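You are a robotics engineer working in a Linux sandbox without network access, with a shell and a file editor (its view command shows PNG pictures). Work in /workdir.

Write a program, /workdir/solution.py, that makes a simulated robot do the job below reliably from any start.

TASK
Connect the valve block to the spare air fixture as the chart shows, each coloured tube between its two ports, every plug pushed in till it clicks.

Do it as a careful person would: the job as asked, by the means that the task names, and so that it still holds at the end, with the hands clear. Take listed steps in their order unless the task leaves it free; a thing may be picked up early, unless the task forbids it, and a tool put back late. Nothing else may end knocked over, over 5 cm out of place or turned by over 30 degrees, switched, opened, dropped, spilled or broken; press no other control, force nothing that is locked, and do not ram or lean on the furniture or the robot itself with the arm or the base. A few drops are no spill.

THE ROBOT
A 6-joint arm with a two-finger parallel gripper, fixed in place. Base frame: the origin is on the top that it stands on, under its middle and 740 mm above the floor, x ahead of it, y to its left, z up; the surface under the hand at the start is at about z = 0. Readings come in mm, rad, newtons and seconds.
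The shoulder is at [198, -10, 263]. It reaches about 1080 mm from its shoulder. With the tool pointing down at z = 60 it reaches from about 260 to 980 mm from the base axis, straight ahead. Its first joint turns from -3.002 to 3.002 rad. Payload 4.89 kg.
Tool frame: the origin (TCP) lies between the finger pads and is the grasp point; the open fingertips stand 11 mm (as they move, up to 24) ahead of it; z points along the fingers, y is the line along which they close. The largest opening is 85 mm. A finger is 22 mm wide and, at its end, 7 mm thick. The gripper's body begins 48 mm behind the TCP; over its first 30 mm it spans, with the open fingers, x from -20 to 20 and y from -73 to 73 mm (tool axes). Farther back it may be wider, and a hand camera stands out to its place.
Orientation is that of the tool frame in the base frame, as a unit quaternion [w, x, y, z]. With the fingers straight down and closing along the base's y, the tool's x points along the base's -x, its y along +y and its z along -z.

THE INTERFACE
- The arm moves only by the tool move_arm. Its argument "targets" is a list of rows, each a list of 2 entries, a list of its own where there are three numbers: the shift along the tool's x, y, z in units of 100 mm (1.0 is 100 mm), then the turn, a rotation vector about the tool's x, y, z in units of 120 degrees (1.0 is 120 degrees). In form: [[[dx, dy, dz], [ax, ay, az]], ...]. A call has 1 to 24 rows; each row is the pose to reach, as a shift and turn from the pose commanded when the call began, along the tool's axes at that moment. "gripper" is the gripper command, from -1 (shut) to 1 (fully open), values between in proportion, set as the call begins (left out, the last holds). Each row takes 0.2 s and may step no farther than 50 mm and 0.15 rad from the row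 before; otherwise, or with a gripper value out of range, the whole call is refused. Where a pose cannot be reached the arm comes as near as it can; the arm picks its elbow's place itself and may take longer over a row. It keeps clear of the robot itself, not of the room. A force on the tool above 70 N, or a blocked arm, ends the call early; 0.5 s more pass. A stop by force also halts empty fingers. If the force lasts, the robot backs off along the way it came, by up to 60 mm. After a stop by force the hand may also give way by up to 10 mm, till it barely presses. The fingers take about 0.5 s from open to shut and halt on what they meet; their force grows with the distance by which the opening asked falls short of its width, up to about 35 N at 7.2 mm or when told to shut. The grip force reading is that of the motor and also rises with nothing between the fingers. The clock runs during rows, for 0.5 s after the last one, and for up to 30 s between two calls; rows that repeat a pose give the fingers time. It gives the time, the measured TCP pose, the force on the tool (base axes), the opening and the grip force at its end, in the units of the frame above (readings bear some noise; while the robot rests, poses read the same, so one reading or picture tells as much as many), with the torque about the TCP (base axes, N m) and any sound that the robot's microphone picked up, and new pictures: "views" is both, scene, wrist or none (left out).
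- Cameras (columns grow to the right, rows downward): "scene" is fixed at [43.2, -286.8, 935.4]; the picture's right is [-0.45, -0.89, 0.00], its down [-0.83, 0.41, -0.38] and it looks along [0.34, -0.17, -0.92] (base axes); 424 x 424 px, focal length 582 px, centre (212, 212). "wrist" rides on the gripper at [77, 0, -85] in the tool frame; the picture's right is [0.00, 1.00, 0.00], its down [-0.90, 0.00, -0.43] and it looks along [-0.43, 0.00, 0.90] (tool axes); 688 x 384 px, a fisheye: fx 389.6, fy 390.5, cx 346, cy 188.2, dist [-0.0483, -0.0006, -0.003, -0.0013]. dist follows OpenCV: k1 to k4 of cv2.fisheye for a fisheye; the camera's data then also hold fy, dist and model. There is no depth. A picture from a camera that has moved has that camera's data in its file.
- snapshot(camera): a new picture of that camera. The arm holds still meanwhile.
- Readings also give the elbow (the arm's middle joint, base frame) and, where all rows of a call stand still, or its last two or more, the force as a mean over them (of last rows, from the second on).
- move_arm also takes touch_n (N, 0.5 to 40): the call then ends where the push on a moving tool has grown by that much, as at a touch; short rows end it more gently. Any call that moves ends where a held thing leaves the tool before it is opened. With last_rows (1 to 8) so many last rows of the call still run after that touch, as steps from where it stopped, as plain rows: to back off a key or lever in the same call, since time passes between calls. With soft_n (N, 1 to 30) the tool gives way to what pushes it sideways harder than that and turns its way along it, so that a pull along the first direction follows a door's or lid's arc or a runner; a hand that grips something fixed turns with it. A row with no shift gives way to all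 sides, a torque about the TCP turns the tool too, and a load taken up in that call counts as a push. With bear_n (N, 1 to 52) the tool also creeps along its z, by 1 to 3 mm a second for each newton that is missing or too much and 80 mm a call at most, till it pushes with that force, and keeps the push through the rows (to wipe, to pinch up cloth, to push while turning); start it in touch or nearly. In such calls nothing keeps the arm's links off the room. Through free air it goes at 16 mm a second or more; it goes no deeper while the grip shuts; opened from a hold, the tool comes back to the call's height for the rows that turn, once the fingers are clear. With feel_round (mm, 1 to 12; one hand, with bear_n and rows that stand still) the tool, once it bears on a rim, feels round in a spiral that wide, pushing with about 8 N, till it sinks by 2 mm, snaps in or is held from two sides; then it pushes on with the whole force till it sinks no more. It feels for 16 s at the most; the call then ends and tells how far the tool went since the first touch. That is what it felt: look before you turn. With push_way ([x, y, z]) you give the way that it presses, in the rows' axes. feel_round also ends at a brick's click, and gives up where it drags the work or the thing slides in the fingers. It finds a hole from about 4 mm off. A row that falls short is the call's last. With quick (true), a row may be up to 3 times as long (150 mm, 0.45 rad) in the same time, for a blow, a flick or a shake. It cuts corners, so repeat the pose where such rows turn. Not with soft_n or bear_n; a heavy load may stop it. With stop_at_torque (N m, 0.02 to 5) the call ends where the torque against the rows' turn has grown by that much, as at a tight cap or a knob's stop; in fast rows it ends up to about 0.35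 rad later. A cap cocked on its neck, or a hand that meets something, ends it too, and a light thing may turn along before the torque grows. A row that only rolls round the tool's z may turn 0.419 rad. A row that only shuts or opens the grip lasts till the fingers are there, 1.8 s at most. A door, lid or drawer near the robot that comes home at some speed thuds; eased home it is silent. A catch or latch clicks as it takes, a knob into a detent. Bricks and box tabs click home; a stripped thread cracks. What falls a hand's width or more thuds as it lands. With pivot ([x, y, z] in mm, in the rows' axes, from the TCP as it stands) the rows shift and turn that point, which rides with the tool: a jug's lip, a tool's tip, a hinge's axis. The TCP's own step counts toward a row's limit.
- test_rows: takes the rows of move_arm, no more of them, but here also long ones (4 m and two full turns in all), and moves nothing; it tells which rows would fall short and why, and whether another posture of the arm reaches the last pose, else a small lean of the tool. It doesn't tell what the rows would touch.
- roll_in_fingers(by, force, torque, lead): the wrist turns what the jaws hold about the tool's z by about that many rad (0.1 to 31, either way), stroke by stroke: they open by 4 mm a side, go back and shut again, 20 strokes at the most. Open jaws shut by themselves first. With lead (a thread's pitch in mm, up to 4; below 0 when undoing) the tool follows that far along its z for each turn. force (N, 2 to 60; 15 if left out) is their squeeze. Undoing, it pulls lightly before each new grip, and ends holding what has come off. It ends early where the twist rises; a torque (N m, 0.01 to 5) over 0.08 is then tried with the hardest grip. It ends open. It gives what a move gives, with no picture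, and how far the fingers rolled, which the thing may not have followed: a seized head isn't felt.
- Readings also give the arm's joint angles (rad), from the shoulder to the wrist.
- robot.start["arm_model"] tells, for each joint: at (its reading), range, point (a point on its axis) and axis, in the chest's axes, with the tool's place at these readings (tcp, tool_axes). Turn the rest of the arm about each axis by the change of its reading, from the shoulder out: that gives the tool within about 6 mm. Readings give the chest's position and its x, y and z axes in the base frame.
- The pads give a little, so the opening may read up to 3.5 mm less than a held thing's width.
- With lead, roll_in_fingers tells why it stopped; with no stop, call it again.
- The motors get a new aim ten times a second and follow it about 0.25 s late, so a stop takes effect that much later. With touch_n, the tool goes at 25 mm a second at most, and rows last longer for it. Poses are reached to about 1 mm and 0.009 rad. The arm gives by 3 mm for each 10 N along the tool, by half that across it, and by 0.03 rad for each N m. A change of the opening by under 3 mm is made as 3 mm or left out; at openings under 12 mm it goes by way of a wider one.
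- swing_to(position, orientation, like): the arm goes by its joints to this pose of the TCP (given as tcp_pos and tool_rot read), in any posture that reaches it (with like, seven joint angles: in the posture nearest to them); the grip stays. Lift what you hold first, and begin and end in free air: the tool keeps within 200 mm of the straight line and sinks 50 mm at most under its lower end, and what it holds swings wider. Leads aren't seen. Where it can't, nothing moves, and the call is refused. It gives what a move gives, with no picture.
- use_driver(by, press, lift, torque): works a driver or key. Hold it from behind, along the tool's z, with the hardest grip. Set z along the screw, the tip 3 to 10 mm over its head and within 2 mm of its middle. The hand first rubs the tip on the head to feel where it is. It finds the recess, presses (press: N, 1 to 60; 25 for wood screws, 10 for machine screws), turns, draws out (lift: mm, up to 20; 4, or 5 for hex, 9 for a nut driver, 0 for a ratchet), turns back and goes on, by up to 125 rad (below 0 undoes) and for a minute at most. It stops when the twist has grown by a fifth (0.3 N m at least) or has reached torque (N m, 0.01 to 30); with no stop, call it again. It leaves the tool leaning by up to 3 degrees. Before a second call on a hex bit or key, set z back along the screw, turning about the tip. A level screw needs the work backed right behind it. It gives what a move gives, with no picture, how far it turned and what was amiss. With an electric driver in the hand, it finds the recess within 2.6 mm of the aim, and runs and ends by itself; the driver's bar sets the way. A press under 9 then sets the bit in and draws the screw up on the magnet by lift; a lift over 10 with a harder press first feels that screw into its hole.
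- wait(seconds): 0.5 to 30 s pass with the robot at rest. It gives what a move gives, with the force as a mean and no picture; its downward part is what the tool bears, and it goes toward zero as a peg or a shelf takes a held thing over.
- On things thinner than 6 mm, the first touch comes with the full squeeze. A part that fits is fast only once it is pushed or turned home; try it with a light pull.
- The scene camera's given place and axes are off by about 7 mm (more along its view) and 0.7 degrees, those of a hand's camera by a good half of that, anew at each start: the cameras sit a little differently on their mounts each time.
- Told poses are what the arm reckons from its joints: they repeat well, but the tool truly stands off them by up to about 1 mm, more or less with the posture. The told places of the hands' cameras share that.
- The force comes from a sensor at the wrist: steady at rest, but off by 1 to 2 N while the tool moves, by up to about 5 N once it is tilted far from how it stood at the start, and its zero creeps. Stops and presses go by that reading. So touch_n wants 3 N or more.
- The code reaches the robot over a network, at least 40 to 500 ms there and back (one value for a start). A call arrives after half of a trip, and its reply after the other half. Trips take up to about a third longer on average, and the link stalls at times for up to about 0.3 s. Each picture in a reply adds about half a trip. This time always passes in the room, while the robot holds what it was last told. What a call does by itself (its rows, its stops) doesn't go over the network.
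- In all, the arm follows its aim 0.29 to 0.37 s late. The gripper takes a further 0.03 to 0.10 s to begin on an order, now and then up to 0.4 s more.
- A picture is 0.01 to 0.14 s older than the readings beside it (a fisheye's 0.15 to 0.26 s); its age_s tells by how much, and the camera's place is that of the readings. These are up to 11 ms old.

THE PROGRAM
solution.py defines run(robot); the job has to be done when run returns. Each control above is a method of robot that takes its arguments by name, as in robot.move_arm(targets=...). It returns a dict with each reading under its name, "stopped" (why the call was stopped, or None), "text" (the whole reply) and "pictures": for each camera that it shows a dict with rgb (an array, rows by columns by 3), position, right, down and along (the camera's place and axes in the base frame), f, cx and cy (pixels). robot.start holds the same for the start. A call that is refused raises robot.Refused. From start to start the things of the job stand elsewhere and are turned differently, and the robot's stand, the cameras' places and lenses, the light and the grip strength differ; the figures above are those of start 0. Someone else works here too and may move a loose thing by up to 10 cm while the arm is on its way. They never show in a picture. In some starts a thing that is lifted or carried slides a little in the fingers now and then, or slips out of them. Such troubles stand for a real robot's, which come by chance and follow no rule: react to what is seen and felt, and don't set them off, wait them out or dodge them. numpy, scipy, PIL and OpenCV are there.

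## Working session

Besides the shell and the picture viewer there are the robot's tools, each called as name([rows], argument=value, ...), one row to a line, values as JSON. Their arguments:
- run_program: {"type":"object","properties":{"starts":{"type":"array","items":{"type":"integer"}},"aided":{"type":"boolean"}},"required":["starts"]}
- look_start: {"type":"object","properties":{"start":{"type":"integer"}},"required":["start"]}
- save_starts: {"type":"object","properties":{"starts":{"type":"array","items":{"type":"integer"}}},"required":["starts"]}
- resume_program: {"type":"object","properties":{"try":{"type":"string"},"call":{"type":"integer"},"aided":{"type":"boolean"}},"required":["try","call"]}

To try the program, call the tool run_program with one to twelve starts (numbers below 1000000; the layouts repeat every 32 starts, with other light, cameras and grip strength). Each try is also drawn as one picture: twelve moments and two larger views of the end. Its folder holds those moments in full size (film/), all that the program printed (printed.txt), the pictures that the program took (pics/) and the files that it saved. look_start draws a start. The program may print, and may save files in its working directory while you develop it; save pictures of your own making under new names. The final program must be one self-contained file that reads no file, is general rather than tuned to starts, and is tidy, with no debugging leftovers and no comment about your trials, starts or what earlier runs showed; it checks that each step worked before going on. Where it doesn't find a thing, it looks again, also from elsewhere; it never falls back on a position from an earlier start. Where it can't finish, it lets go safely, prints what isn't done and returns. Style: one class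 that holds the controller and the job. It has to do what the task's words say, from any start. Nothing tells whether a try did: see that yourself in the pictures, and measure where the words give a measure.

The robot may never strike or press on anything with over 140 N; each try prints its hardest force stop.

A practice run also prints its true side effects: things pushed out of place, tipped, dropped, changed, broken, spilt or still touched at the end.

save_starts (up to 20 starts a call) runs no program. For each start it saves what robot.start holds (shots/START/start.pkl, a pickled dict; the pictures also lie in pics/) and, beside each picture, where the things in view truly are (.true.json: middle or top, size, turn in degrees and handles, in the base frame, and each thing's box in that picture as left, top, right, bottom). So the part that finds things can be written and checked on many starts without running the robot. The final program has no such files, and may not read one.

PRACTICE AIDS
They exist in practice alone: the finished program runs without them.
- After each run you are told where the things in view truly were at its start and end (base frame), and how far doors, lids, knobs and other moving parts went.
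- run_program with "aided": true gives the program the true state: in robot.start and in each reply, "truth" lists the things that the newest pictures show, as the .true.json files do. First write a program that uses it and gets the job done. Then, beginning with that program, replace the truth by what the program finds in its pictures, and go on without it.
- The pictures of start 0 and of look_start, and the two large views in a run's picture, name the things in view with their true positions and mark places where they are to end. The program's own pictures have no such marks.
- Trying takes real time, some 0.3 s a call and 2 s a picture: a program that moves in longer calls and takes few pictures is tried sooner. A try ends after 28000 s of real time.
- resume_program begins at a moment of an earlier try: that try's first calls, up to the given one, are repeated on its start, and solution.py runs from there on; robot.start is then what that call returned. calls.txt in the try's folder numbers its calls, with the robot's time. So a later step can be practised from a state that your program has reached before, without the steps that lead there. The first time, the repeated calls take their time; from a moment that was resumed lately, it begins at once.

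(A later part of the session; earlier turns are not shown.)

View /workdir/tmp/a.png

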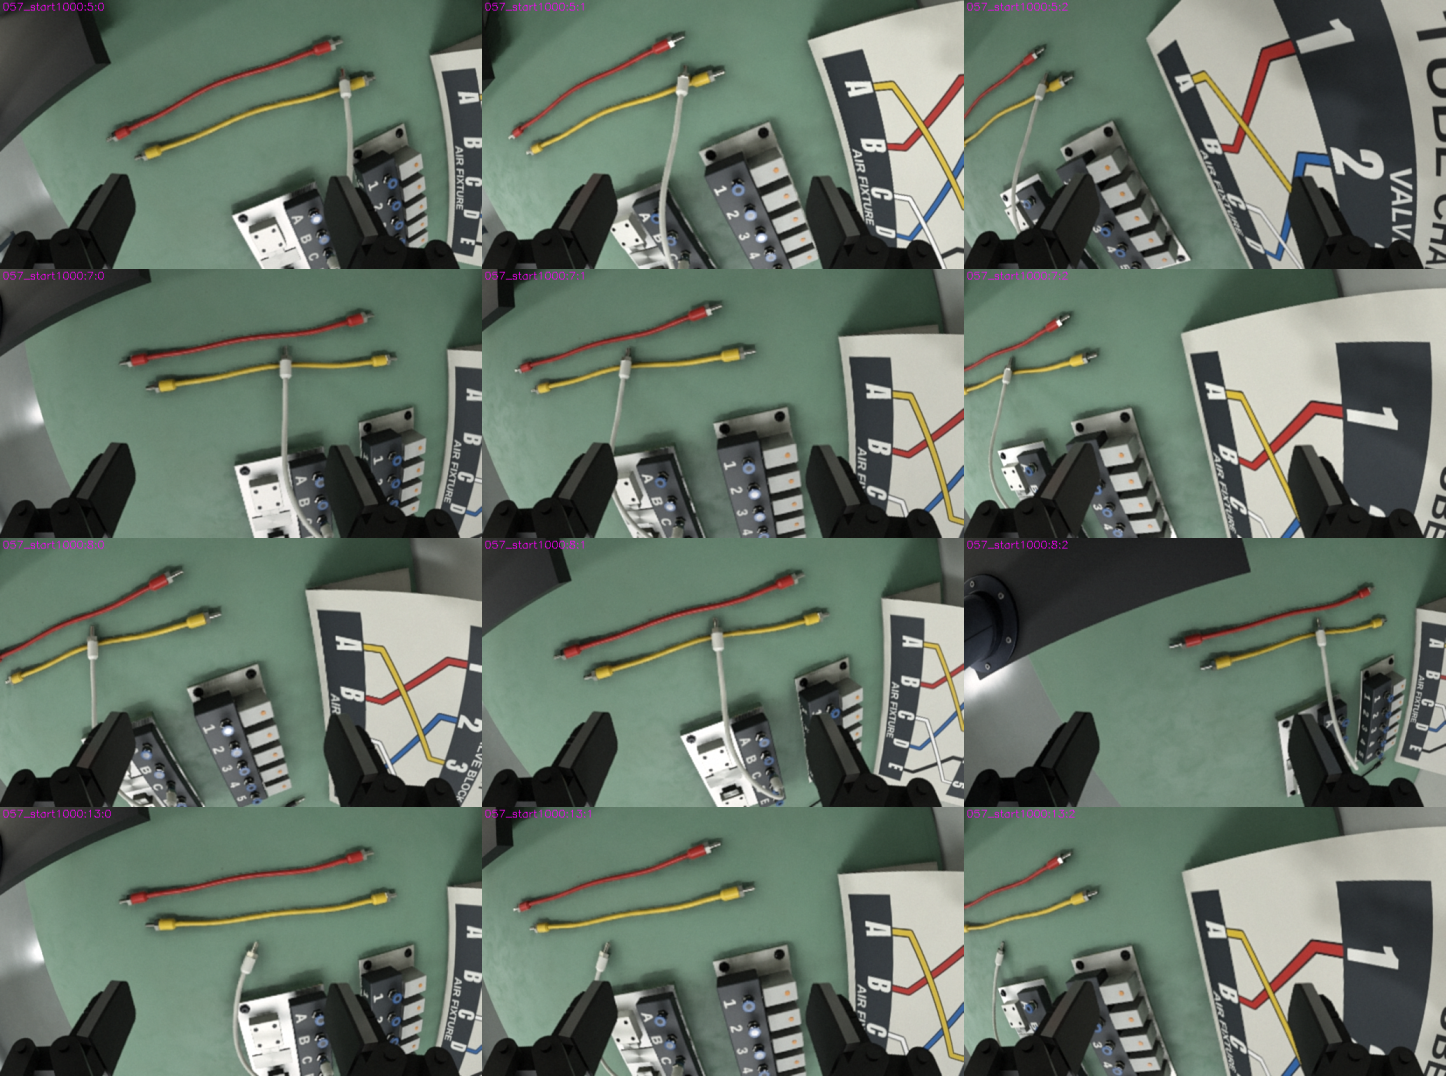

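```bash
cd /workdir && wc -l main.py dev.py solution.py && sed -n 1,420p main.py
```

```text
  1026 main.py
   107 dev.py
  1133 solution.py
  2266 total
"""Connects a valve block to an air fixture with five coloured tubes, as the chart behind them shows.

Lengths are in mm and angles in degrees. A hand pose is (position, (azimuth, lean, roll)): the azimuth
points to the side that carries the camera, and a positive lean tips the hand's body to that side.
A plug is (x, y, z, azimuth, dip): the middle of its sleeve and the way in which its tip points.
A socket is (block, index), and a port is the place of its mouth.
"""
from itertools import cycle, product
from types import SimpleNamespace

import cv2
import numpy as np
from scipy import ndimage
from scipy.optimize import least_squares, linear_sum_assignment
from scipy.spatial.transform import Rotation

UP = np.array([0.0, 0.0, 1.0])
FLIP = np.diag([1.0, -1.0, -1.0])
CAMERA_AT = np.array([77.0, 0.0, -85.0])
CAMERA_AIM = np.array([-0.35, 0.0, 0.937])
SAFE_Z = 230.0
# Stretched arm, its sideways offset, the link between the first two wrist joints, wrist to grasp point.
ARM_LENGTH, ARM_OFFSET, WRIST_LINK, HAND_LENGTH = 805.0, 134.0, 100.0, 242.0
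# Far corner of the robot's own stand, and the bearing beyond which the arm comes near the mast on it.
STAND, MAST_BEARING = np.array([155.0, 215.0, 102.0]), -80.0

FIXTURE, VALVE = 0, 1
PITCH = 36.0
PORT_Z = 54.0
SEATED_DEPTH = 13.0
# The push that seats a plug and the pull that tries it, in N, and the most that the force changes for each mm the arm is moved.
PUSH, PULL, STIFFNESS = 20.0, 5.0, 5.5
# For each fixture port, from straight ahead: where the free end of its tube is laid, and how the hand is turned to plug it.
SIDES, HAND_TURNS = (52.0, 56.0, 66.0, -52.0, -42.0), (15.0, 20.0, 50.0, -18.0, -15.0)
# Block, from and to across its row of ports, half length, height.
BOXES = ((FIXTURE, -101, 18, 100, 11), (FIXTURE, -91, -47, 85, 32), (FIXTURE, -30, 18, 90, 37),
         (VALVE, -33, 61, 115, 10), (VALVE, -33, 18, 94, 41), (VALVE, 18, 60, 82, 41))
PLUG_ROWS = ((FIXTURE, -8, 8, 80, 80), (VALVE, -8, 8, 80, 84))
CHART_FOOT, CHART_RUN, CHART_TOP, CHART_HALF = 134.0, 146.0, 265.0, 215.0

COLOURS = ('red', 'blue', 'yellow', 'black', 'white')
HUES = {'red': (1.0, -0.13), 'blue': (-0.57, 0.43), 'yellow': (0.13, -0.95)}
SLEEVE = 28.0
PLUG_WIDTH, TUBE_WIDTH = 13.0, 6.0
# Stem, body and tube of a plug: from and to behind the tip, radius.
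PLUG_PARTS = ((0.0, 14.0, 2.5), (14.0, 38.7, 6.5), (38.0, 99.0, 3.0))
# Spots on and round a plug that tell it from other things: behind the tip, beside the axis, their worth where they can't be told.
PROBES = {'sleeve': ((22, 26, 30, 34), (-4.3, 4.3), 0.5), 'beside sleeve': ((20, 25, 30, 35), (-9.5, 9.5), 0.2),
          'tube': ((45, 49, 53, 57, 61), (0.0,), 0.7), 'beside tube': ((44, 49, 54), (-6.5, 6.5), 0.1),
          'nut': ((16.5,), (-3.0, 0.0, 3.0), 0.7), 'beside stem': ((4, 9), (-6.0, 6.0), 0.1), 'ahead': ((-6, -11, -16), (0.0,), 0.15)}


def unit(v):
    return v / np.linalg.norm(v, axis=-1, keepdims=True)


def ramp(x, low, high):
    return np.clip((x - low) / (high - low), 0.0, 1.0)


def pointing(azimuth, dip=0.0):
    """The unit vector with this azimuth that slopes down by the dip."""
    a, e = np.radians(azimuth), np.radians(dip)
    return np.stack(np.broadcast_arrays(np.cos(a) * np.cos(e), np.sin(a) * np.cos(e), -np.sin(e)), -1)


def bearing(v):
    return float(np.degrees(np.arctan2(v[1], v[0])))


def nearest_turn(angle, to):
    return to + (angle - to + 180.0) % 360.0 - 180.0


def within_wrist_range(azimuth, place):
    """The same azimuth, counted so that the last joint can turn to it with the hand at this place."""
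    return nearest_turn(azimuth, bearing(place) + 165.0)


def frame(angles):
    return Rotation.from_euler('ZYX', angles, degrees=True).as_matrix() @ FLIP


def angles_of(rot):
    return Rotation.from_matrix(rot @ FLIP).as_euler('ZYX', degrees=True)


def at_height(place, z):
    return np.array([place[0], place[1], z])


def level_grid(centre, half, cell):
    g = np.arange(-int(half / cell), int(half / cell) + 1) * cell
    return np.stack(np.broadcast_arrays(centre[0] + g[None, :], centre[1] + g[:, None], centre[2]), -1)


def view_of(target, azimuth, lean, distance):
    """The hand pose from which the camera sees the target at this distance."""
    angles = np.array([within_wrist_range(azimuth, target), lean, 0.0])
    return target - frame(angles) @ (CAMERA_AT + distance * CAMERA_AIM), angles


class TubeFitter:
    def __init__(self, robot):
        self.robot = robot
        self.now = robot.start
        self.shoulder = self.now['chest position'] + np.dot(self.now['arm_model']['point'][0], self.now['chest axes'])
        self.mount = np.zeros(6)
        self.ports = None
        self.ahead = 0.0
        self.chart_side = None
        self.held = None
        self.last_seen = {}
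        self.lanes = {}
        self.missed = []
        self.pushed_at = set()
        self.seated = set()

    # ---- moving the arm

    @property
    def pos(self):
        return np.array(self.now['tcp_pos'], float)

    @property
    def rot(self):
        return Rotation.from_quat(np.roll(self.now['tool_rot'], -1)).as_matrix()

    @property
    def angles(self):
        angles, joints = angles_of(self.rot), np.degrees(self.now['joint angles'])
        angles[0] = nearest_turn(angles[0], 180.0 + joints[0] - joints[6])
        return angles

    def too_far(self, pose):
        """Whether the pose asks for more than the arm's length."""
        axis = frame(pose[1])[:, 2]
        wrist = pose[0] - HAND_LENGTH * axis - self.shoulder
        hinge = pointing(bearing(wrist) + np.degrees(np.arccos(min(ARM_OFFSET / np.hypot(*wrist[:2]), 1.0))))
        return np.linalg.norm(wrist - ARM_OFFSET * hinge - WRIST_LINK * unit(np.cross(axis, hinge))) > ARM_LENGTH

    def drawn_in(self, pose):
        inward = -4.0 * pointing(bearing(pose[0] - self.shoulder))
        nearer = ((pose[0] + k * inward, pose[1]) for k in range(80))
        return next((other for other in nearer if not self.too_far(other)), pose)

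    def between(self, stops, step, turn):
        """Poses in short steps through the stops, drawn in towards the shoulder where the arm is too short."""
        poses, (p0, a0) = [], (self.pos, self.angles)
        for p1, a1 in map(self.drawn_in, stops):
            count = int(max(np.linalg.norm(p1 - p0) / step, np.abs(a1 - a0).sum() / turn)) + 1
            poses += [(p0 + (p1 - p0) * t, a0 + (a1 - a0) * t) for t in np.arange(1, count + 1) / count]
            p0, a0 = p1, a1
        return [self.drawn_in(pose) for pose in poses]

    def rows(self, poses):
        """Poses as rows for move_arm; a turn goes on smoothly past half a circle."""
        here, rot, turn, rows = self.pos, self.rot, np.zeros(3), []
        for place, angles in poses:
            short = Rotation.from_matrix(rot.T @ frame(angles)).as_rotvec(degrees=True)
            long = short - 360.0 * unit(short + 1e-9)
            turn = short if np.linalg.norm(short - turn) < np.linalg.norm(long - turn) else long
            rows.append([(rot.T @ (place - here) / 100.0).tolist(), (turn / 120.0).tolist()])
        return rows

    def reachable(self, stops):
        paths = (self.between(stops, 4.0 * turn, turn) for turn in (25.0, 45.0, 90.0))
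        try:
            return 'fall short' not in self.robot.test_rows(targets=self.rows(next((p for p in paths if len(p) <= 24), [])))['text']
        except self.robot.Refused:
            return False

    def command(self, rows, **options):
        """One call of the arm; False where it was refused or cut short."""
        try:
            self.now = self.robot.move_arm(targets=rows, **options)
        except self.robot.Refused:
            return False
        return not self.now['stopped'] and 'out of reach' not in self.now['text']

    def move(self, stops, step=34.0, turn=7.0, rest=0, opening=None, **options):
        """Goes through the stops in straight lines; False where that was cut short."""
        poses = self.between(stops, step, turn)
        poses += poses[-1:] * rest
        if opening is not None:
            options['gripper'] = min(opening / 42.5 - 1.0, 1.0)
        return all(self.command(self.rows(poses[first:first + 24]), **options) for first in range(0, len(poses), 24))

    def grip(self, opening):
        self.move([(self.pos, self.angles)], rest=1, opening=opening)

    def way_up(self):
        """Clear of everything on the table, with the hand nearly upright."""
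        if self.pos[2] > SAFE_Z - 15.0 and np.abs(self.angles[1:]).max() < 20.0:
            return []
        return [(at_height(self.pos, max(self.pos[2], SAFE_Z)), self.angles * [1.0, 0.3, 0.0])]

    def leave_mast(self):
        """Turns the arm as a whole away from the mast, since it can't fold beside it, and rises."""
        offset = self.pos - self.shoulder
        turns = np.linspace(0.0, max(MAST_BEARING - bearing(offset), 0.0), 4)[1:]
        stops = [(self.shoulder + Rotation.from_euler('z', turn, degrees=True).apply(offset), self.angles + [turn, 0.0, 0.0]) for turn in turns]
        self.move(stops + [(at_height(stops[-1][0], max(self.pos[2], 330.0)), stops[-1][1])], opening=85.0)

    def let_go(self):
        """Opens a little, draws the fingers off the tube and rises."""
        self.grip(21.0)
        self.held = None
        self.move([(self.pos - 35.0 * self.rot[:, 2], self.angles)], step=15.0)
        self.move(self.way_up())

    # ---- the room round the blocks

    def beside(self, block, across, along, z):
        """A place measured from a block's middle port: across its row towards the chart, and along it to the left."""
        return at_height(self.ports[block, 2] + across * pointing(self.ahead) + along * pointing(self.ahead + 90.0), z)

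    def room_for(self, pose, opening, boxes=BOXES + PLUG_ROWS):
        """The least distance between the hand in this pose and the table, the stand, the blocks or the chart."""
        half = opening / 2.0
        fingers = [(x, side * y, z, 0.0) for x in (-11, 11) for side in (-1, 1)
                   for y, z in ((6.5, 24), (half + 7, 24), (half + 9, 5), (half + 16, -12))]
        knuckles = [(0, side * y, z, 16) for side in (-1, 1) for y, z in ((half + 22, -28), (55, -58))]
        body = [(0, 0, -70, 32), (77, 0, -85, 26), (0, 0, -115, 42), (0, 0, -165, 50), (0, 0, -215, 55), (0, 0, -260, 58)]
        balls = np.array(fingers + knuckles + body, float)
        points = pose[0] + balls[:, :3] @ frame(pose[1]).T
        local = (points - self.ports[:, 2, None] * [1, 1, 0]) @ np.array([pointing(self.ahead), pointing(self.ahead + 90.0), UP]).T
        gaps = [points[:, 2], np.linalg.norm(np.maximum(np.abs(points) - STAND, 0.0), axis=1) - 22.0]
        for block, near, far, length, top in boxes:
            u, v, z = local[block].T
            gaps.append(np.linalg.norm(np.maximum([near - u, u - far, np.abs(v) - length, z - top], 0.0), axis=0) - 1.0)
        u, v, z = local[VALVE].T
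        front = ((CHART_FOOT - u) * CHART_TOP + z * CHART_RUN) / np.hypot(CHART_RUN, CHART_TOP)
        aside = -1.0 if self.chart_side is None else np.abs(v - self.chart_side) - CHART_HALF
        gaps.append(np.maximum(np.maximum(front, z - CHART_TOP), aside) - 6.0)
        return float((np.min(gaps, 0) - balls[:, 3]).min())

    # ---- cameras

    def camera(self, picture, mount=None):
        """Place and axes of a picture's camera, with the hand camera's seat put right."""
        mount = self.mount if mount is None else mount
        axes = np.array([picture['right'], picture['down'], picture['along']], float)
        if picture.get('model') != 'fisheye':
            return np.asarray(picture['position'], float), axes
        turn = Rotation.from_rotvec(mount[3:], degrees=True).as_matrix()
        return picture['position'] + mount[:3] @ axes, turn.T @ axes

    def project(self, picture, points, mount=None):
        place, axes = self.camera(picture, mount)
        c = (points - place) @ axes.T
        if picture.get('model') == 'fisheye':
            side = np.maximum(np.hypot(c[..., 0], c[..., 1]), 1e-9)
            theta = np.arctan2(side, c[..., 2])
            scale = theta * np.polyval(np.r_[picture['dist'][::-1], 1.0], theta ** 2) / side
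        else:
            scale = 1.0 / np.maximum(c[..., 2], 1e-3)
        pixels = np.stack([picture['cx'] + picture['f'] * c[..., 0] * scale,
                           picture['cy'] + picture.get('fy', picture['f']) * c[..., 1] * scale], -1)
        pixels[c[..., 2] < 10.0] = -99.0
        return pixels

    def sample(self, picture, image, points):
        pixels = self.project(picture, points).astype(np.float32).reshape(-1, points.shape[-2], 2)
        return cv2.remap(image, pixels, None, cv2.INTER_LINEAR).reshape(points.shape[:-1] + image.shape[2:])

    def snap(self):
        picture = dict(self.robot.snapshot(camera='wrist')['pictures']['wrist'])
        picture['hand'] = (self.pos, self.rot, self.now['finger_gap'])
        return picture

    def snap_from(self, pose):
        """A picture from this pose, or None where the hand can't get there."""
        return self.snap() if self.move(self.way_up() + [pose], rest=1, opening=85.0) else None

    def look(self, spot, azimuth, distance):
        """Three pictures of a spot from above, spread across the given azimuth."""
        spreads = ((-170, 0, 170), (-250, -85, 85), (-85, 85, 250), (-250, -125, 0), (0, 125, 250))
        for turn, spread, tilt in product((0.0, 180.0, 25.0, -25.0), spreads, (0.0, 15.0, -15.0, 30.0)):
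            rot = Rotation.from_rotvec(tilt * pointing(bearing(spot) - 90.0), degrees=True).as_matrix() @ frame((azimuth + turn, -12.0, 0.0))
            place, angles = spot - rot @ (CAMERA_AT + distance * CAMERA_AIM), angles_of(rot)
            place[2], angles[0] = max(place[2], SAFE_Z), within_wrist_range(angles[0], spot)
            poses = [(place + shift * pointing(azimuth + turn + 90.0), angles) for shift in spread]
            poses = min(poses, poses[::-1], key=lambda row: np.linalg.norm(row[0][0] - self.pos))
            if all(not self.too_far(pose) and self.room_for(pose, 85.0) > 10.0 for pose in poses) and self.reachable(self.way_up() + poses):
                return [picture for picture in map(self.snap_from, poses) if picture is not None]
        return []

    @staticmethod
    def colours(picture):
        """How much each pixel has each tube's colour, and how much it differs from the mat."""
        tone = np.log(cv2.GaussianBlur(picture['rgb'].astype(np.float32), (0, 0), 0.6) + 8.0)
        hue, light = tone[..., [0, 2]] - tone[..., 1:2], tone.mean(2)
        mat = (hue.sum(2) < -0.25) & (np.abs(hue[..., 0] - hue[..., 1]) < 0.35) & (light > 3.8)
        mat |= mat.sum() < 500
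        hue = hue - np.median(hue[mat], axis=0)
        off = np.linalg.norm(hue, axis=2)
        bare = (mat & (off < 0.07)).astype(np.float32)
        light = light - ((cv2.GaussianBlur(light * bare, (0, 0), 14) + 0.02 * np.median(light[mat]))
                         / (cv2.GaussianBlur(bare, (0, 0), 14) + 0.02))
        grey = np.float32([0.19, 0.15])
        tint = hue - grey
        strength = np.linalg.norm(tint, axis=2)
        own = {'black': ramp(strength, 0.4, 0.28) * ramp(4.0 * np.minimum(hue @ unit(grey), 0.05) - light, 0.4, 0.8),
               'white': ramp(strength, 0.2, 0.1) * ramp(light, -0.35, 0.0)}
        for colour, ideal in HUES.items():
            along = tint @ unit(np.float32(ideal))
            own[colour] = ramp(along / np.linalg.norm(ideal), 0.2, 0.65) * ramp(along / (strength + 1e-3), 0.7, 0.88)
        return own, np.maximum(ramp(off, 0.08, 0.17), ramp(light, -0.55, -0.9))

    def fixed_things(self, picture):
        """Which pixels show the blocks or the chart."""
        place, axes = self.camera(picture)
        height, width = picture['rgb'].shape[:2]
        rows, cols = np.mgrid[0.5:height:2, 0.5:width:2]
        flat = np.dstack([(cols - picture['cx']) / picture['f'], (rows - picture['cy']) / picture['fy']]) + 1e-9
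        theta = np.linspace(0.0, 1.5, 100)
        angle = np.interp(np.linalg.norm(flat, axis=2, keepdims=True), theta * np.polyval(np.r_[picture['dist'][::-1], 1.0], theta ** 2), theta)
        rays = np.dstack([unit(flat) * np.sin(angle), np.cos(angle)]) @ axes
        level = np.array([pointing(self.ahead), pointing(self.ahead + 90.0), UP])
        slope = unit(CHART_RUN * level[0] + CHART_TOP * UP)
        solids = [(self.beside(block, 0.0, 0.0, 0.0), level, (near, -length, 0.0), (far, length, top)) for block, near, far, length, top in BOXES]
        solids.append((self.beside(VALVE, CHART_FOOT, self.chart_side, 0.0), np.array([slope, level[1], np.cross(slope, level[1])]),
                       (0.0, -CHART_HALF, -3.0), (np.hypot(CHART_RUN, CHART_TOP), CHART_HALF, 3.0)))
        hit = np.zeros(rows.shape, bool)
        for origin, sides, low, high in solids:
            ends = (np.array([low, high]) + [[-1.5], [1.5]] - sides @ (place - origin))[..., None, None] / np.tensordot(sides, rays, (1, 2))
            hit |= ends.min(0).max(0).clip(0.0) < ends.max(0).min(0)
        return hit.repeat(2, 0).repeat(2, 1)[:height, :width]

    def maps(self, picture):
        """For each colour an image of four layers: has that colour, can be told by it, is a loose thing, has the mat behind it."""
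        if 'maps' not in picture:
            own, thing = self.colours(picture)
            pos, rot, gap = picture['hand']
            reach = 24.0 - 13.0 * (gap / 85.0) ** 2.3
            (left, top), (right, _) = self.project(picture, pos + np.array([[11, -gap / 2, reach], [11, gap / 2, reach]]) @ rot.T)
            rows, cols = np.indices(thing.shape)
            past_fingers = (rows < top - 6) | ((cols > left + 6) & (cols < right - 6))
            free = past_fingers & ~self.fixed_things(picture)
            told = {colour: past_fingers if colour in HUES else free for colour in COLOURS}
            picture['maps'] = {colour: np.dstack([own[colour] * told[colour], told[colour], thing * free, free]).astype(np.float32)
                               for colour in COLOURS}
        return picture['maps']

    def gather(self, picture, colour, points):
        return self.sample(picture, self.maps(picture)[colour], points)

    # ---- finding the ports and reading the chart

    def find_rows(self, picture):
        """Two parallel rows of five blue collars, roughly, or None."""
        place, axes = self.camera(picture)
        if axes[2, 2] > -0.1:
            return None
        cell = 1.5
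        grid = level_grid(place + axes[2] * (PORT_Z - place[2]) / axes[2, 2], 450.0, cell)
        tone = np.log(picture['rgb'].astype(np.float32) + 12.0)
        blue = tone[..., 2] - 0.5 * (tone[..., 0] + tone[..., 1])
        top = self.sample(picture, blue - np.median(blue) - 0.1, grid).clip(0.0, 0.5)
        radius = np.linalg.norm(level_grid(np.zeros(3), 16.0, cell), axis=-1)
        ring, halo = (radius > 3.5) & (radius < 7.5), (radius > 11.0) & (radius < 16.0)
        kernel = (ring / ring.sum() - 2.5 * halo / halo.sum()).astype(np.float32)
        score = cv2.GaussianBlur(cv2.filter2D(top, -1, kernel), (0, 0), 1.0)
        peaks = (score == ndimage.maximum_filter(score, 9)) & (score > 0.03)
        spots, weights = grid[peaks], np.minimum(score[peaks], 0.2)
        lines = []
        for i, j in zip(*np.triu_indices(len(spots), 1)):
            if abs(np.linalg.norm(spots[i] - spots[j]) - 4 * PITCH) < 14.0:
                line = np.linspace(spots[i], spots[j], 5)
                misses = np.linalg.norm(line[:, None] - spots[None], axis=2)
                hits = misses.min(1) < 4.0
                if hits.sum() >= 4:
                    lines.append((weights[misses.argmin(1)][hits].sum(), line))
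        best, pair = 0.0, None
        for i, j in zip(*np.triu_indices(len(lines), 1)):
            (wa, a), (wb, b) = lines[i], lines[j]
            along, offset = unit(a[4] - a[0]), b[2] - a[2]
            parallel = along @ unit(b[4] - b[0])
            if abs(parallel) > 0.9 and abs(along @ offset) < 60.0 and 60.0 < np.linalg.norm(offset) < 200.0 and wa + wb > best:
                best, pair = wa + wb, np.array([a, b if parallel > 0 else b[::-1]])
        return pair

    def bore_pixel(self, picture, port, search):
        """Where the picture shows the middle of the bore next to this place, or None."""
        cell = 0.4
        rgb = self.sample(picture, picture['rgb'].astype(np.float32), level_grid(port, search + 6.4, cell))
        radius = np.linalg.norm(level_grid(np.zeros(3), 6.4, cell), axis=-1)
        collar = np.clip(radius - 2.8, 0.0, 1.0).astype(np.float32)
        mask = (radius < 6.2).astype(np.float32)
        score = np.nan_to_num(cv2.matchTemplate(rgb[..., 2], collar, cv2.TM_CCOEFF_NORMED, mask=mask), posinf=0, neginf=0)
        blue = cv2.matchTemplate(rgb[..., 2] - rgb[..., 0], collar * mask / (collar * mask).sum(), cv2.TM_CCORR)
        row, col = np.unravel_index(np.argmax(score * (blue > 0.5 * blue.max())), score.shape)
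        if score[row, col] < 0.8 or blue[row, col] < 10.0 or min(row, col) < 1 or max(row, col) > len(score) - 2:
            return None
        shift = [0.5 * (a - c) / min(a - 2 * b + c, -1e-9)
                 for a, b, c in (score[row, col - 1:col + 2], score[row - 1:row + 2, col])]
        offset = (np.array([col, row]) + shift - (len(score) - 1) / 2) * cell
        return self.project(picture, port + np.r_[offset, 0.0])

    def calibrate(self, pictures, rows):
        """Fits the ten ports together with the camera's seat on the hand; None where the fit is poor."""
        ports, mount = rows.reshape(-1, 3), self.mount
        for search in (16.0, 3.0):
            seen = []
            for picture in pictures:
                pixels = [self.bore_pixel(picture, port, search) for port in ports]
                found = [i for i, pixel in enumerate(pixels) if pixel is not None]
                if found:
                    seen.append((picture, found, np.array([pixels[i] for i in found])))

            def misfit(x):
                where = x[6:].reshape(-1, 3)
                parts = [(self.project(picture, where[found], x[:6]) - pixels).ravel() for picture, found, pixels in seen]
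                even = np.diff(where.reshape(2, 5, 3), 2, axis=1).ravel()
                return np.concatenate(parts + [2.0 * even, x[:3] / 12.0, x[3:6] / 1.2])

            fit = least_squares(misfit, np.r_[self.mount, ports.ravel()], loss='soft_l1', f_scale=0.5)
            self.mount, ports = fit.x[:6], fit.x[6:].reshape(-1, 3)
        count = sum(len(found) for _, found, _ in seen)
```

```bash
cd /workdir && sed -n 420,740p main.py
```

```text
        count = sum(len(found) for _, found, _ in seen)
        if count < 30 or np.median(np.abs(fit.fun[:2 * count])) > 0.5:
            self.mount = mount
            return None
        return ports.reshape(2, 5, 3)

    def overviews(self):
        """Pictures to search for the blocks: the first ones, then from high up along the arm's arc, looking outwards."""
        yield from self.robot.start['pictures'].values()
        for azimuth in np.r_[-70.0:60.0:30.0, 35.0:-80.0:-20.0]:
            yield self.snap_from((at_height(self.shoulder + 380.0 * pointing(azimuth), 360.0), np.array([azimuth + 180.0, 0.0, 0.0])))

    def survey(self):
        """Finds the ports. The valve block has the higher row; ports count from the left as seen from the fixture."""
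        self.leave_mast()
        for rough in map(self.find_rows, filter(None, self.overviews())):
            first = None if rough is None else self.snap_from(view_of(rough.mean((0, 1)), 180.0, -22.0, 370.0))
            rows = None if first is None else self.find_rows(first)
            if rows is None:
                continue
            views = ((235, 5, 215), (180, 25, 230), (135, -30, 230), (90, 0, 260), (20, -15, 250))
            pictures = [first] + [self.snap_from(view_of(rows.mean((0, 1)), *view)) for view in views]
            ports = self.calibrate([picture for picture in pictures if picture is not None], rows)
            if ports is not None:
                ports = ports[np.argsort(ports[..., 2].mean(1))]
                along = (ports[:, 0] - ports[:, 4]).sum(0)
                self.ports = ports if np.cross(ports[VALVE, 2] - ports[FIXTURE, 2], along)[2] > 0 else ports[:, ::-1]
                self.ahead = bearing((self.ports[:, 0] - self.ports[:, 4]).sum(0)) - 90.0
                return True
        return False

    def chart_in(self, picture):
        """Reads which colour leaves each place on the chart's two dark bands: {colour: (fixture port, valve port)} or None."""
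        slope, left = unit(CHART_RUN * pointing(self.ahead) + CHART_TOP * UP), pointing(self.ahead + 90.0)
        ups, sides = np.mgrid[-60.0:360.0, 420.0:-420.0:-1.0]
        points = self.beside(VALVE, CHART_FOOT, 0.0, 0.0) + ups[..., None] * slope + sides[..., None] * left
        flat = {colour: self.sample(picture, image.astype(np.float32), points) for colour, image in self.colours(picture)[0].items()}
        dark = cv2.morphologyEx((flat['black'] > 0.4).astype(np.uint8), cv2.MORPH_CLOSE, np.ones((1, 25), np.uint8))
        dark = cv2.morphologyEx(dark, cv2.MORPH_OPEN, np.ones((9, 101), np.uint8))
        labels, count = ndimage.label(dark)
        bands = [np.argwhere(labels == label) for label in range(1, count + 1)]
        bands = sorted((band for band in bands if 280 < np.ptp(band[:, 1]) < 480 and np.ptp(band[:, 0]) < 110), key=lambda band: band[:, 0].mean())
        if len(bands) != 2:
            return None
        slots = []
        for band, inward in zip(bands, (1, -1)):
            shares = np.zeros((5, 5))
            for slot in range(5):
                col = int(band[:, 1].min() + (0.1 + 0.2 * slot) * np.ptp(band[:, 1]))
                row = inward * (inward * band[np.abs(band[:, 1] - col) < 25, 0]).max() + inward * 10
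                shares[:4, slot] = [flat[colour][row - 3:row + 4, col - 12:col + 13].sum() / (7 * 25) for colour in COLOURS[:4]]
            order = linear_sum_assignment(-shares)[1]
            if shares[range(4), order[:4]].min() < 0.25:
                return None
            slots.append(order)
        self.chart_side = float(sides[0, (bands[0][:, 1].min() + bands[0][:, 1].max()) // 2])
        return {colour: (int(f), int(v)) for colour, f, v in zip(COLOURS, *slots)}

    def read_chart(self):
        for along, (lean, distance) in product((-40.0, 80.0, -160.0), ((22.0, 420.0), (10.0, 380.0))):
            target = self.beside(VALVE, CHART_FOOT + 0.6 * CHART_RUN, along, 0.6 * CHART_TOP)
            picture = self.snap_from(view_of(target, self.ahead + 180.0, lean, distance))
            chart = None if picture is None else self.chart_in(picture)
            if chart:
                return chart
        return None

    # ---- finding plugs

    def facing(self, picture, plug, back, side):
        """Points on the plane through the plug's axis that faces the camera."""
        way = pointing(plug[..., 3], plug[..., 4])
        across = unit(np.cross(way, plug[..., :3] - self.camera(picture)[0]))
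        return plug[..., None, :3] + way[..., None, :] * (SLEEVE - back[:, None]) + across[..., None, :] * side[:, None]

    def likeness(self, pictures, colour, plug):
        """From 0 to 1, how well the pictures show a plug of this colour there; takes many plugs at once."""
        spots = [(name, s, w) for name, (backs, sides, _) in PROBES.items() for s in backs for w in sides]
        names, back, side = (np.array(column) for column in zip(*spots))
        total, count = 0.0, 0.0
        for picture in pictures:
            got, part = self.gather(picture, colour, self.facing(picture, plug, back, side)), {}
            for name, (_, _, unknown) in PROBES.items():
                shown, told = np.moveaxis(got[..., names == name, :].mean(-2), -1, 0)[2 * (name == 'nut'):][:2]
                doubt = 0.5 * (1.0 - told)
                part[name] = (shown + doubt * unknown) / (told + doubt)
            score = ((part['sleeve'] - part['beside sleeve']).clip(0) * (part['tube'] - part['beside tube']).clip(0) ** 0.5
                     * (1 - part['beside stem']) * (1 - 0.7 * part['ahead']) * (0.5 + 0.5 * part['nut']))
            weight = ramp(got[..., names == 'sleeve', 1].mean(-1), 0.4, 0.8)
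            total, count = total + score * weight, count + weight
        return total / np.maximum(count, 1.7)

    def fit_plug(self, pictures, colour, plug, lying=False):
        """Moves a plug till its outline matches the pictures."""
        back, side = (g.ravel() for g in np.meshgrid(np.arange(5.0, 56.0), np.arange(-10.0, 10.1)))
        for blur in (1.0, 0.5):
            views = []
            for picture in pictures:
                points, place = self.facing(picture, plug, back, side), self.camera(picture)[0]
                own, told, thing, free = self.gather(picture, colour, points).T
                views.append((place, unit(points - place), np.where(back > 23, own, thing), np.where(back > 23, told > 0.99, 0.5 * (free > 0.99))))

            def misfit(x):
                way, parts = pointing(*x[3:]), []
                for place, rays, shown, weight in views:
                    origin, cos = place - x[:3] - SLEEVE * way, -rays @ way
                    nearest = origin + rays * ((-(origin @ way) * cos - rays @ origin) / (1.0001 - cos ** 2))[:, None]
                    s, sin = -nearest @ way, np.sqrt(1.0001 - cos ** 2)
                    w = np.sqrt(np.maximum((nearest ** 2).sum(1) - s ** 2, 0.0))
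                    outside = np.min([np.maximum(w - r, (np.abs(s - (a + b) / 2) - (b - a) / 2) * sin
                                                 - np.sqrt(np.maximum(r * r - w * w, 0.0)) * np.abs(cos))
                                      for a, b, r in PLUG_PARTS], 0)
                    parts.append(weight * (0.5 - 0.5 * np.tanh(0.5 * outside / blur) - shown))
                return np.concatenate(parts + [[50.0 * lying * (x[2] - 6.2), 20.0 * lying * x[4]], 0.02 * (x - plug)])

            plug = least_squares(misfit, plug, x_scale=[1, 1, 1, 3, 3], max_nfev=15).x
        if not lying and (plug[2] < 5.0 or (plug[2] < 7.5 and abs(plug[4]) < 6.0)):
            return self.fit_plug(pictures, colour, plug, lying=True)
        # The bend of the tube behind a plug that slopes down makes its outline look steeper than it is.
        plug[4] -= 3.0 * ramp(plug[4], 10.0, 25.0)
        floating = plug[2] - SLEEVE * np.sin(np.radians(plug[4])) - 2.5 * np.cos(np.radians(plug[4]))
        if plug[4] > 12.0 and floating < 2.5:
            plug[2] -= floating
        return plug

    def find_plugs(self, pictures, colour, centre, half, top):
        """The plugs of this colour in a square round the centre, up to a height; the clearest first."""
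        if len(pictures) < 2:
            return []
        cell = 2.0
        radius = np.linalg.norm(level_grid(np.zeros(3), 16.0, cell), axis=-1)
        rim, halo = (radius > 2.5) & (radius < 6.0), (radius > 11.0) & (radius < 16.5)
        kernel = (rim / rim.sum() - halo / halo.sum()).astype(np.float32)
        grids = np.array([level_grid(at_height(centre, z), half, cell) for z in np.arange(6.5, top, 6.0)])
        layers = (sum(self.gather(picture, colour, grid) for picture in pictures) for grid in grids)
        blobs = np.array([cv2.filter2D((got[..., 0] / np.maximum(got[..., 1], 2.0)) ** 2, -1, kernel) for got in layers])
        peaks = (blobs == ndimage.maximum_filter(blobs, (3, 5, 5))) & (blobs > 0.15)
        turns = np.array(list(product(np.arange(0.0, 360.0, 10.0), np.arange(-15.0, min(top, 80.0), 15.0))))
        guesses = []
        for spot in grids[peaks][np.argsort(-blobs[peaks])[:60]]:
            plugs = np.vstack([np.c_[spot + slide * pointing(*turns.T), turns] for slide in (-4.0, 0.0, 4.0)])
            scores = self.likeness(pictures, colour, plugs)
            guesses.append((scores.max(), plugs[scores.argmax()]))
        tried, found = [], []
        for score, guess in sorted(guesses, key=lambda guess: -guess[0])[:8]:
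            if score > 0.12 and all(np.linalg.norm(guess[:3] - other[:3]) > 12.0 for other in tried):
                plug = self.fit_plug(pictures, colour, guess, lying=top < 15.0)
                tried += [guess, plug]
                found.append((self.likeness(pictures, colour, plug), plug))
        plugs = []
        for score, plug in sorted(found, key=lambda fit: -fit[0]):
            if score > 0.35 and abs(plug[4]) < 80.0 and all(np.linalg.norm(plug[:3] - other[:3]) > 12.0 for other in plugs):
                plugs.append(plug)
        return plugs

    def measure(self, colour, plug):
        """Looks at a plug from both its sides: (plug, pictures), or None where it isn't there any more."""
        pictures = self.look(plug[:3], plug[3], 315.0)
        plugs = self.find_plugs(pictures, colour, plug[:3], 40.0, plug[2] + 25.0)
        return (plugs[0], pictures) if plugs else None

    def trace(self, pictures, colour, plug):
        """Follows a lying tube back from its plug: some spots on it, each given as a plug is."""
        place, azimuth, spots = at_height(plug[:3] - 15.0 * pointing(plug[3]), TUBE_WIDTH / 2.0), plug[3], []
        for _ in range(5):
            turns = azimuth + np.arange(-24.0, 25.0, 2.0)
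            lines = place - np.arange(4.0, 30.0, 2.0)[:, None] * pointing(turns)[:, None]
            own, told = np.moveaxis(sum(self.gather(picture, colour, lines) for picture in pictures).sum(1)[:, :2], 1, 0)
            shares = ndimage.gaussian_filter1d(own / np.maximum(told, 20.0), 2.0)
            if shares.max() < 0.35:
                break
            azimuth = turns[shares.argmax()]
            place = place - 20.0 * pointing(azimuth)
            spots.append(np.r_[place, azimuth, 0.0])
        return spots[1:]

    def free_lanes(self, pictures, colour):
        """Where beside the blocks this tube can be laid, the emptiest place first; what no picture shows counts as crowded."""
        def crowding(lane):
            points = np.array([self.beside(FIXTURE, u, lane + v, 4.0) for u in np.r_[-160:-90:5, -90:200:20] for v in range(-30, 31, 4)])
            own, _, thing, free = np.array([self.gather(picture, colour, points) for picture in pictures]).T
            return np.mean(((thing * (1.0 - own)).sum(1) + 0.05) / (free.sum(1) + 0.2))

        return sorted(np.r_[150.0:280.0:20.0, -150.0:-320.0:-20.0], key=crowding)

    # ---- taking hold

    def clutter(self, pictures, pose, width, opening):
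        """How much of the room that the fingers need shows as taken in every picture."""
        cells = np.array(list(product((-11, -4, 4, 11), np.linspace(width / 2 + 3.0, opening / 2 + 7.5, 4), (23, 16, 9, 2))))
        points = pose[0] + np.vstack([cells, cells * [1, -1, 1]]) @ frame(pose[1]).T
        points[:, 2] = np.maximum(points[:, 2], 3.0)
        layers = np.array([self.gather(picture, 'red', points) for picture in pictures])
        return float((layers[..., 2] + 1.0 - layers[..., 1]).min(0).sum())

    def approach(self, pose):
        """The way down to a grasp, ending where the plug is about to pass between the fingers."""
        place, angles = pose
        across = frame(angles)[:, 1]
        hover = place + 25.0 * unit(UP - across[2] * across)
        return self.way_up() + [(at_height(hover, max(SAFE_Z, place[2] + 90.0)), angles * [1.0, 0.5, 0.5]),
                                (hover + 45.0 * UP, angles), (hover, angles)]

    def plan_grasp(self, plug, pictures, slants, tied=False, width=PLUG_WIDTH):
        """The freest grasp in reach, or None. The slant lies between fingers and plug; below 0 the camera is on the tube's side."""
        options, skews = [], (0.0, 12.0, -12.0, 22.0) if tied else (0.0,)
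        missed = [grasp.kind for grasp in self.missed if np.linalg.norm(grasp.plug[:3] - plug[:3]) < 15.0]
        depths = (10.0, 7.5, 5.3) if width == PLUG_WIDTH else (2.2,)
        for (rank, slant), spin, skew, tight, depth in product(enumerate(slants), (0, 15, -15, 30, -30), skews, (False, True), depths):
            opening = width + (6.0 if tight else 11.0)
            sin, cos = np.sin(np.radians(slant)), np.cos(np.radians(slant))
            inward = min(11.0, depth / max(abs(cos), 1e-6) / 2.0)
            sleeve = np.array([(inward - 11.0) * np.sign(sin * cos), 0.0, 24.0 - (depth - inward * abs(cos)) / abs(sin)])
            azimuth = nearest_turn(plug[3], self.ahead) + skew
            way, unspun = pointing(azimuth, plug[4]), self.attitude(slant, azimuth, plug[4])
            rot = Rotation.from_rotvec(spin * way, degrees=True).as_matrix() @ frame(unspun)
            place, angles = plug[:3] - rot @ sleeve, angles_of(rot)
            angles[0] = within_wrist_range(angles[0], place)
            if (tied and abs(angles[0] - unspun[0]) > 180.0) or (skew and tight):
                continue
            if all(not self.too_far(pose) and self.room_for(pose, opening) > 0.5 for pose in self.approach((place, angles))[-2:] + [(place, angles)]):
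                clutter = self.clutter(pictures, (place, angles), width, opening)
                cost = clutter + 0.8 * rank + abs(spin) / 20.0 + abs(skew) / 10.0 + (10.0 - depth) / 4.0 + 0.6 * tight
                cost += sum(2.0 + 2.0 * (kind == (slant, spin, skew)) for kind in missed)
                options.append(SimpleNamespace(cost=cost, clutter=clutter, plug=plug, slant=slant, kind=(slant, spin, skew), opening=opening,
                                               width=width, depth=depth, pose=(place, angles), tip=plug[:3] + SLEEVE * way))
        beyond_reach = set()
        for grasp in sorted(options, key=lambda grasp: grasp.cost):
            if grasp.kind not in beyond_reach and self.reachable(self.approach(grasp.pose) + [grasp.pose]):
                return grasp
            beyond_reach.add(grasp.kind)
        return None

    def holding(self):
        return self.held is not None and 1.5 < self.now['finger_gap'] < PLUG_WIDTH + 3.0

    def holding_plug(self):
        return self.holding() and self.now['finger_gap'] > PLUG_WIDTH - 3.0

    def still_there(self, colour, grasp):
        """Whether a new picture shows the colour where the fingers are about to shut."""
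        picture = self.snap()
        back, side = (g.ravel() for g in np.meshgrid(PROBES['sleeve'][0], np.array([-1.0, 1.0]) * (grasp.width / 2.0 - 2.2)))
        own, told = self.gather(picture, colour, self.facing(picture, grasp.plug, back, side)).sum(0)[:2]
        return own >= 0.25 * told

    def shut_on(self, tip, slant, width):
        """Shuts the fingers, notes how the plug lies in them and checks the width of what they hold."""
        self.grip(0.0)
        self.held = SimpleNamespace(tip=self.rot.T @ (tip - self.pos) * [1, 0, 1], slant=slant)
        return self.holding_plug() if width == PLUG_WIDTH else self.holding()

    def take(self, colour, grasp):
        """Checks that the plug is still there, comes down on it and shuts; the hand is up again where that fails."""
        way = self.approach(grasp.pose)
        if self.move(way, rest=1, opening=grasp.opening) and self.still_there(colour, grasp):
            self.move([grasp.pose], step=4.0, rest=1, touch_n=10.0)
            if np.linalg.norm(self.pos - grasp.pose[0]) < max(grasp.depth - 3.0, 1.8):
                if self.shut_on(grasp.tip, grasp.slant, grasp.width):
                    return True
                self.grip(grasp.opening)
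            self.move(way[-1:], step=10.0)
        self.missed.append(grasp)
        self.move(self.way_up())
        return False

    @staticmethod
    def attitude(slant, azimuth, dip):
        """The hand's angles at which a plug held with this slant points that way."""
        lean = dip + abs(slant) - 90.0
        return np.array([azimuth, lean, 0.0] if slant > 0 else [azimuth + 180.0, -lean, 0.0])

    @property
    def tip(self):
        return self.pos + self.rot @ self.held.tip

    @property
    def heading(self):
        return self.angles[0] - 180.0 * (self.held.slant < 0)

    def carrying(self, tip, azimuth, dip):
        """The hand pose that puts the held plug's tip there, pointing that way."""
        angles = self.attitude(self.held.slant, azimuth, dip)
        return tip - frame(angles) @ self.held.tip, angles

    def carry(self, stops, step=20.0):
        """Moves with the held tube; False where it is lost on the way."""
        return self.holding() and self.move(stops, step=step) and self.holding()

    def put_down(self, dip=0.0):
        """Lowers the held plug till it is just over whatever lies below, and lets go."""
        if self.holding() and self.tip[2] > 20.0:
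            self.move([self.carrying(at_height(self.tip, 14.0), self.heading, dip)], step=5.0, touch_n=5.0)
        self.let_go()

    def raise_tube(self):
        """Peels a loose tube off the table till it hangs from the held plug."""
        tip, azimuth, upright = self.tip, self.heading, 90.0 - abs(self.held.slant)
        back = -pointing(azimuth)
        routes = [[self.carrying(tip + 40.0 * UP, azimuth, 0.0), self.carrying(tip + 120.0 * UP + 0.3 * run * back, azimuth, 0.3 * upright),
                   self.carrying(at_height(tip + run * back, 360.0), azimuth, 0.8 * upright)] for run in (120.0, 40.0, -40.0)]
        return self.carry(next(filter(self.reachable, routes), routes[0]), step=25.0)

    # ---- plugging in

    def facing_port(self, port, azimuths, way_in):
        """The first of the hand's azimuths at which it can come in, push and draw back."""
        for azimuth in azimuths:
            place, angles = self.carrying(port - 15.0 * UP, azimuth, 90.0)
            back = place - 35.0 * frame(angles)[:, 2]
            if self.reachable(way_in(azimuth) + [(place, angles + [0.0, 5.0, 0.0]), (back, angles + [0.0, 5.0, 0.0])]):
                return azimuth
        return None

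    def allow_for_turn(self, turn):
        """Reckons with the held plug having turned about its sleeve, the tip towards the camera."""
        self.held.tip += SLEEVE * (pointing(0.0, self.held.slant + turn - 90.0) - pointing(0.0, self.held.slant - 90.0))
        self.held.slant += turn

    def press(self, force, lean=0.0, shift=np.zeros(3), rows=3, **options):
        """Pushes the held plug straight down while the hand leans about its tip and shifts; tells whether it clicked."""
```

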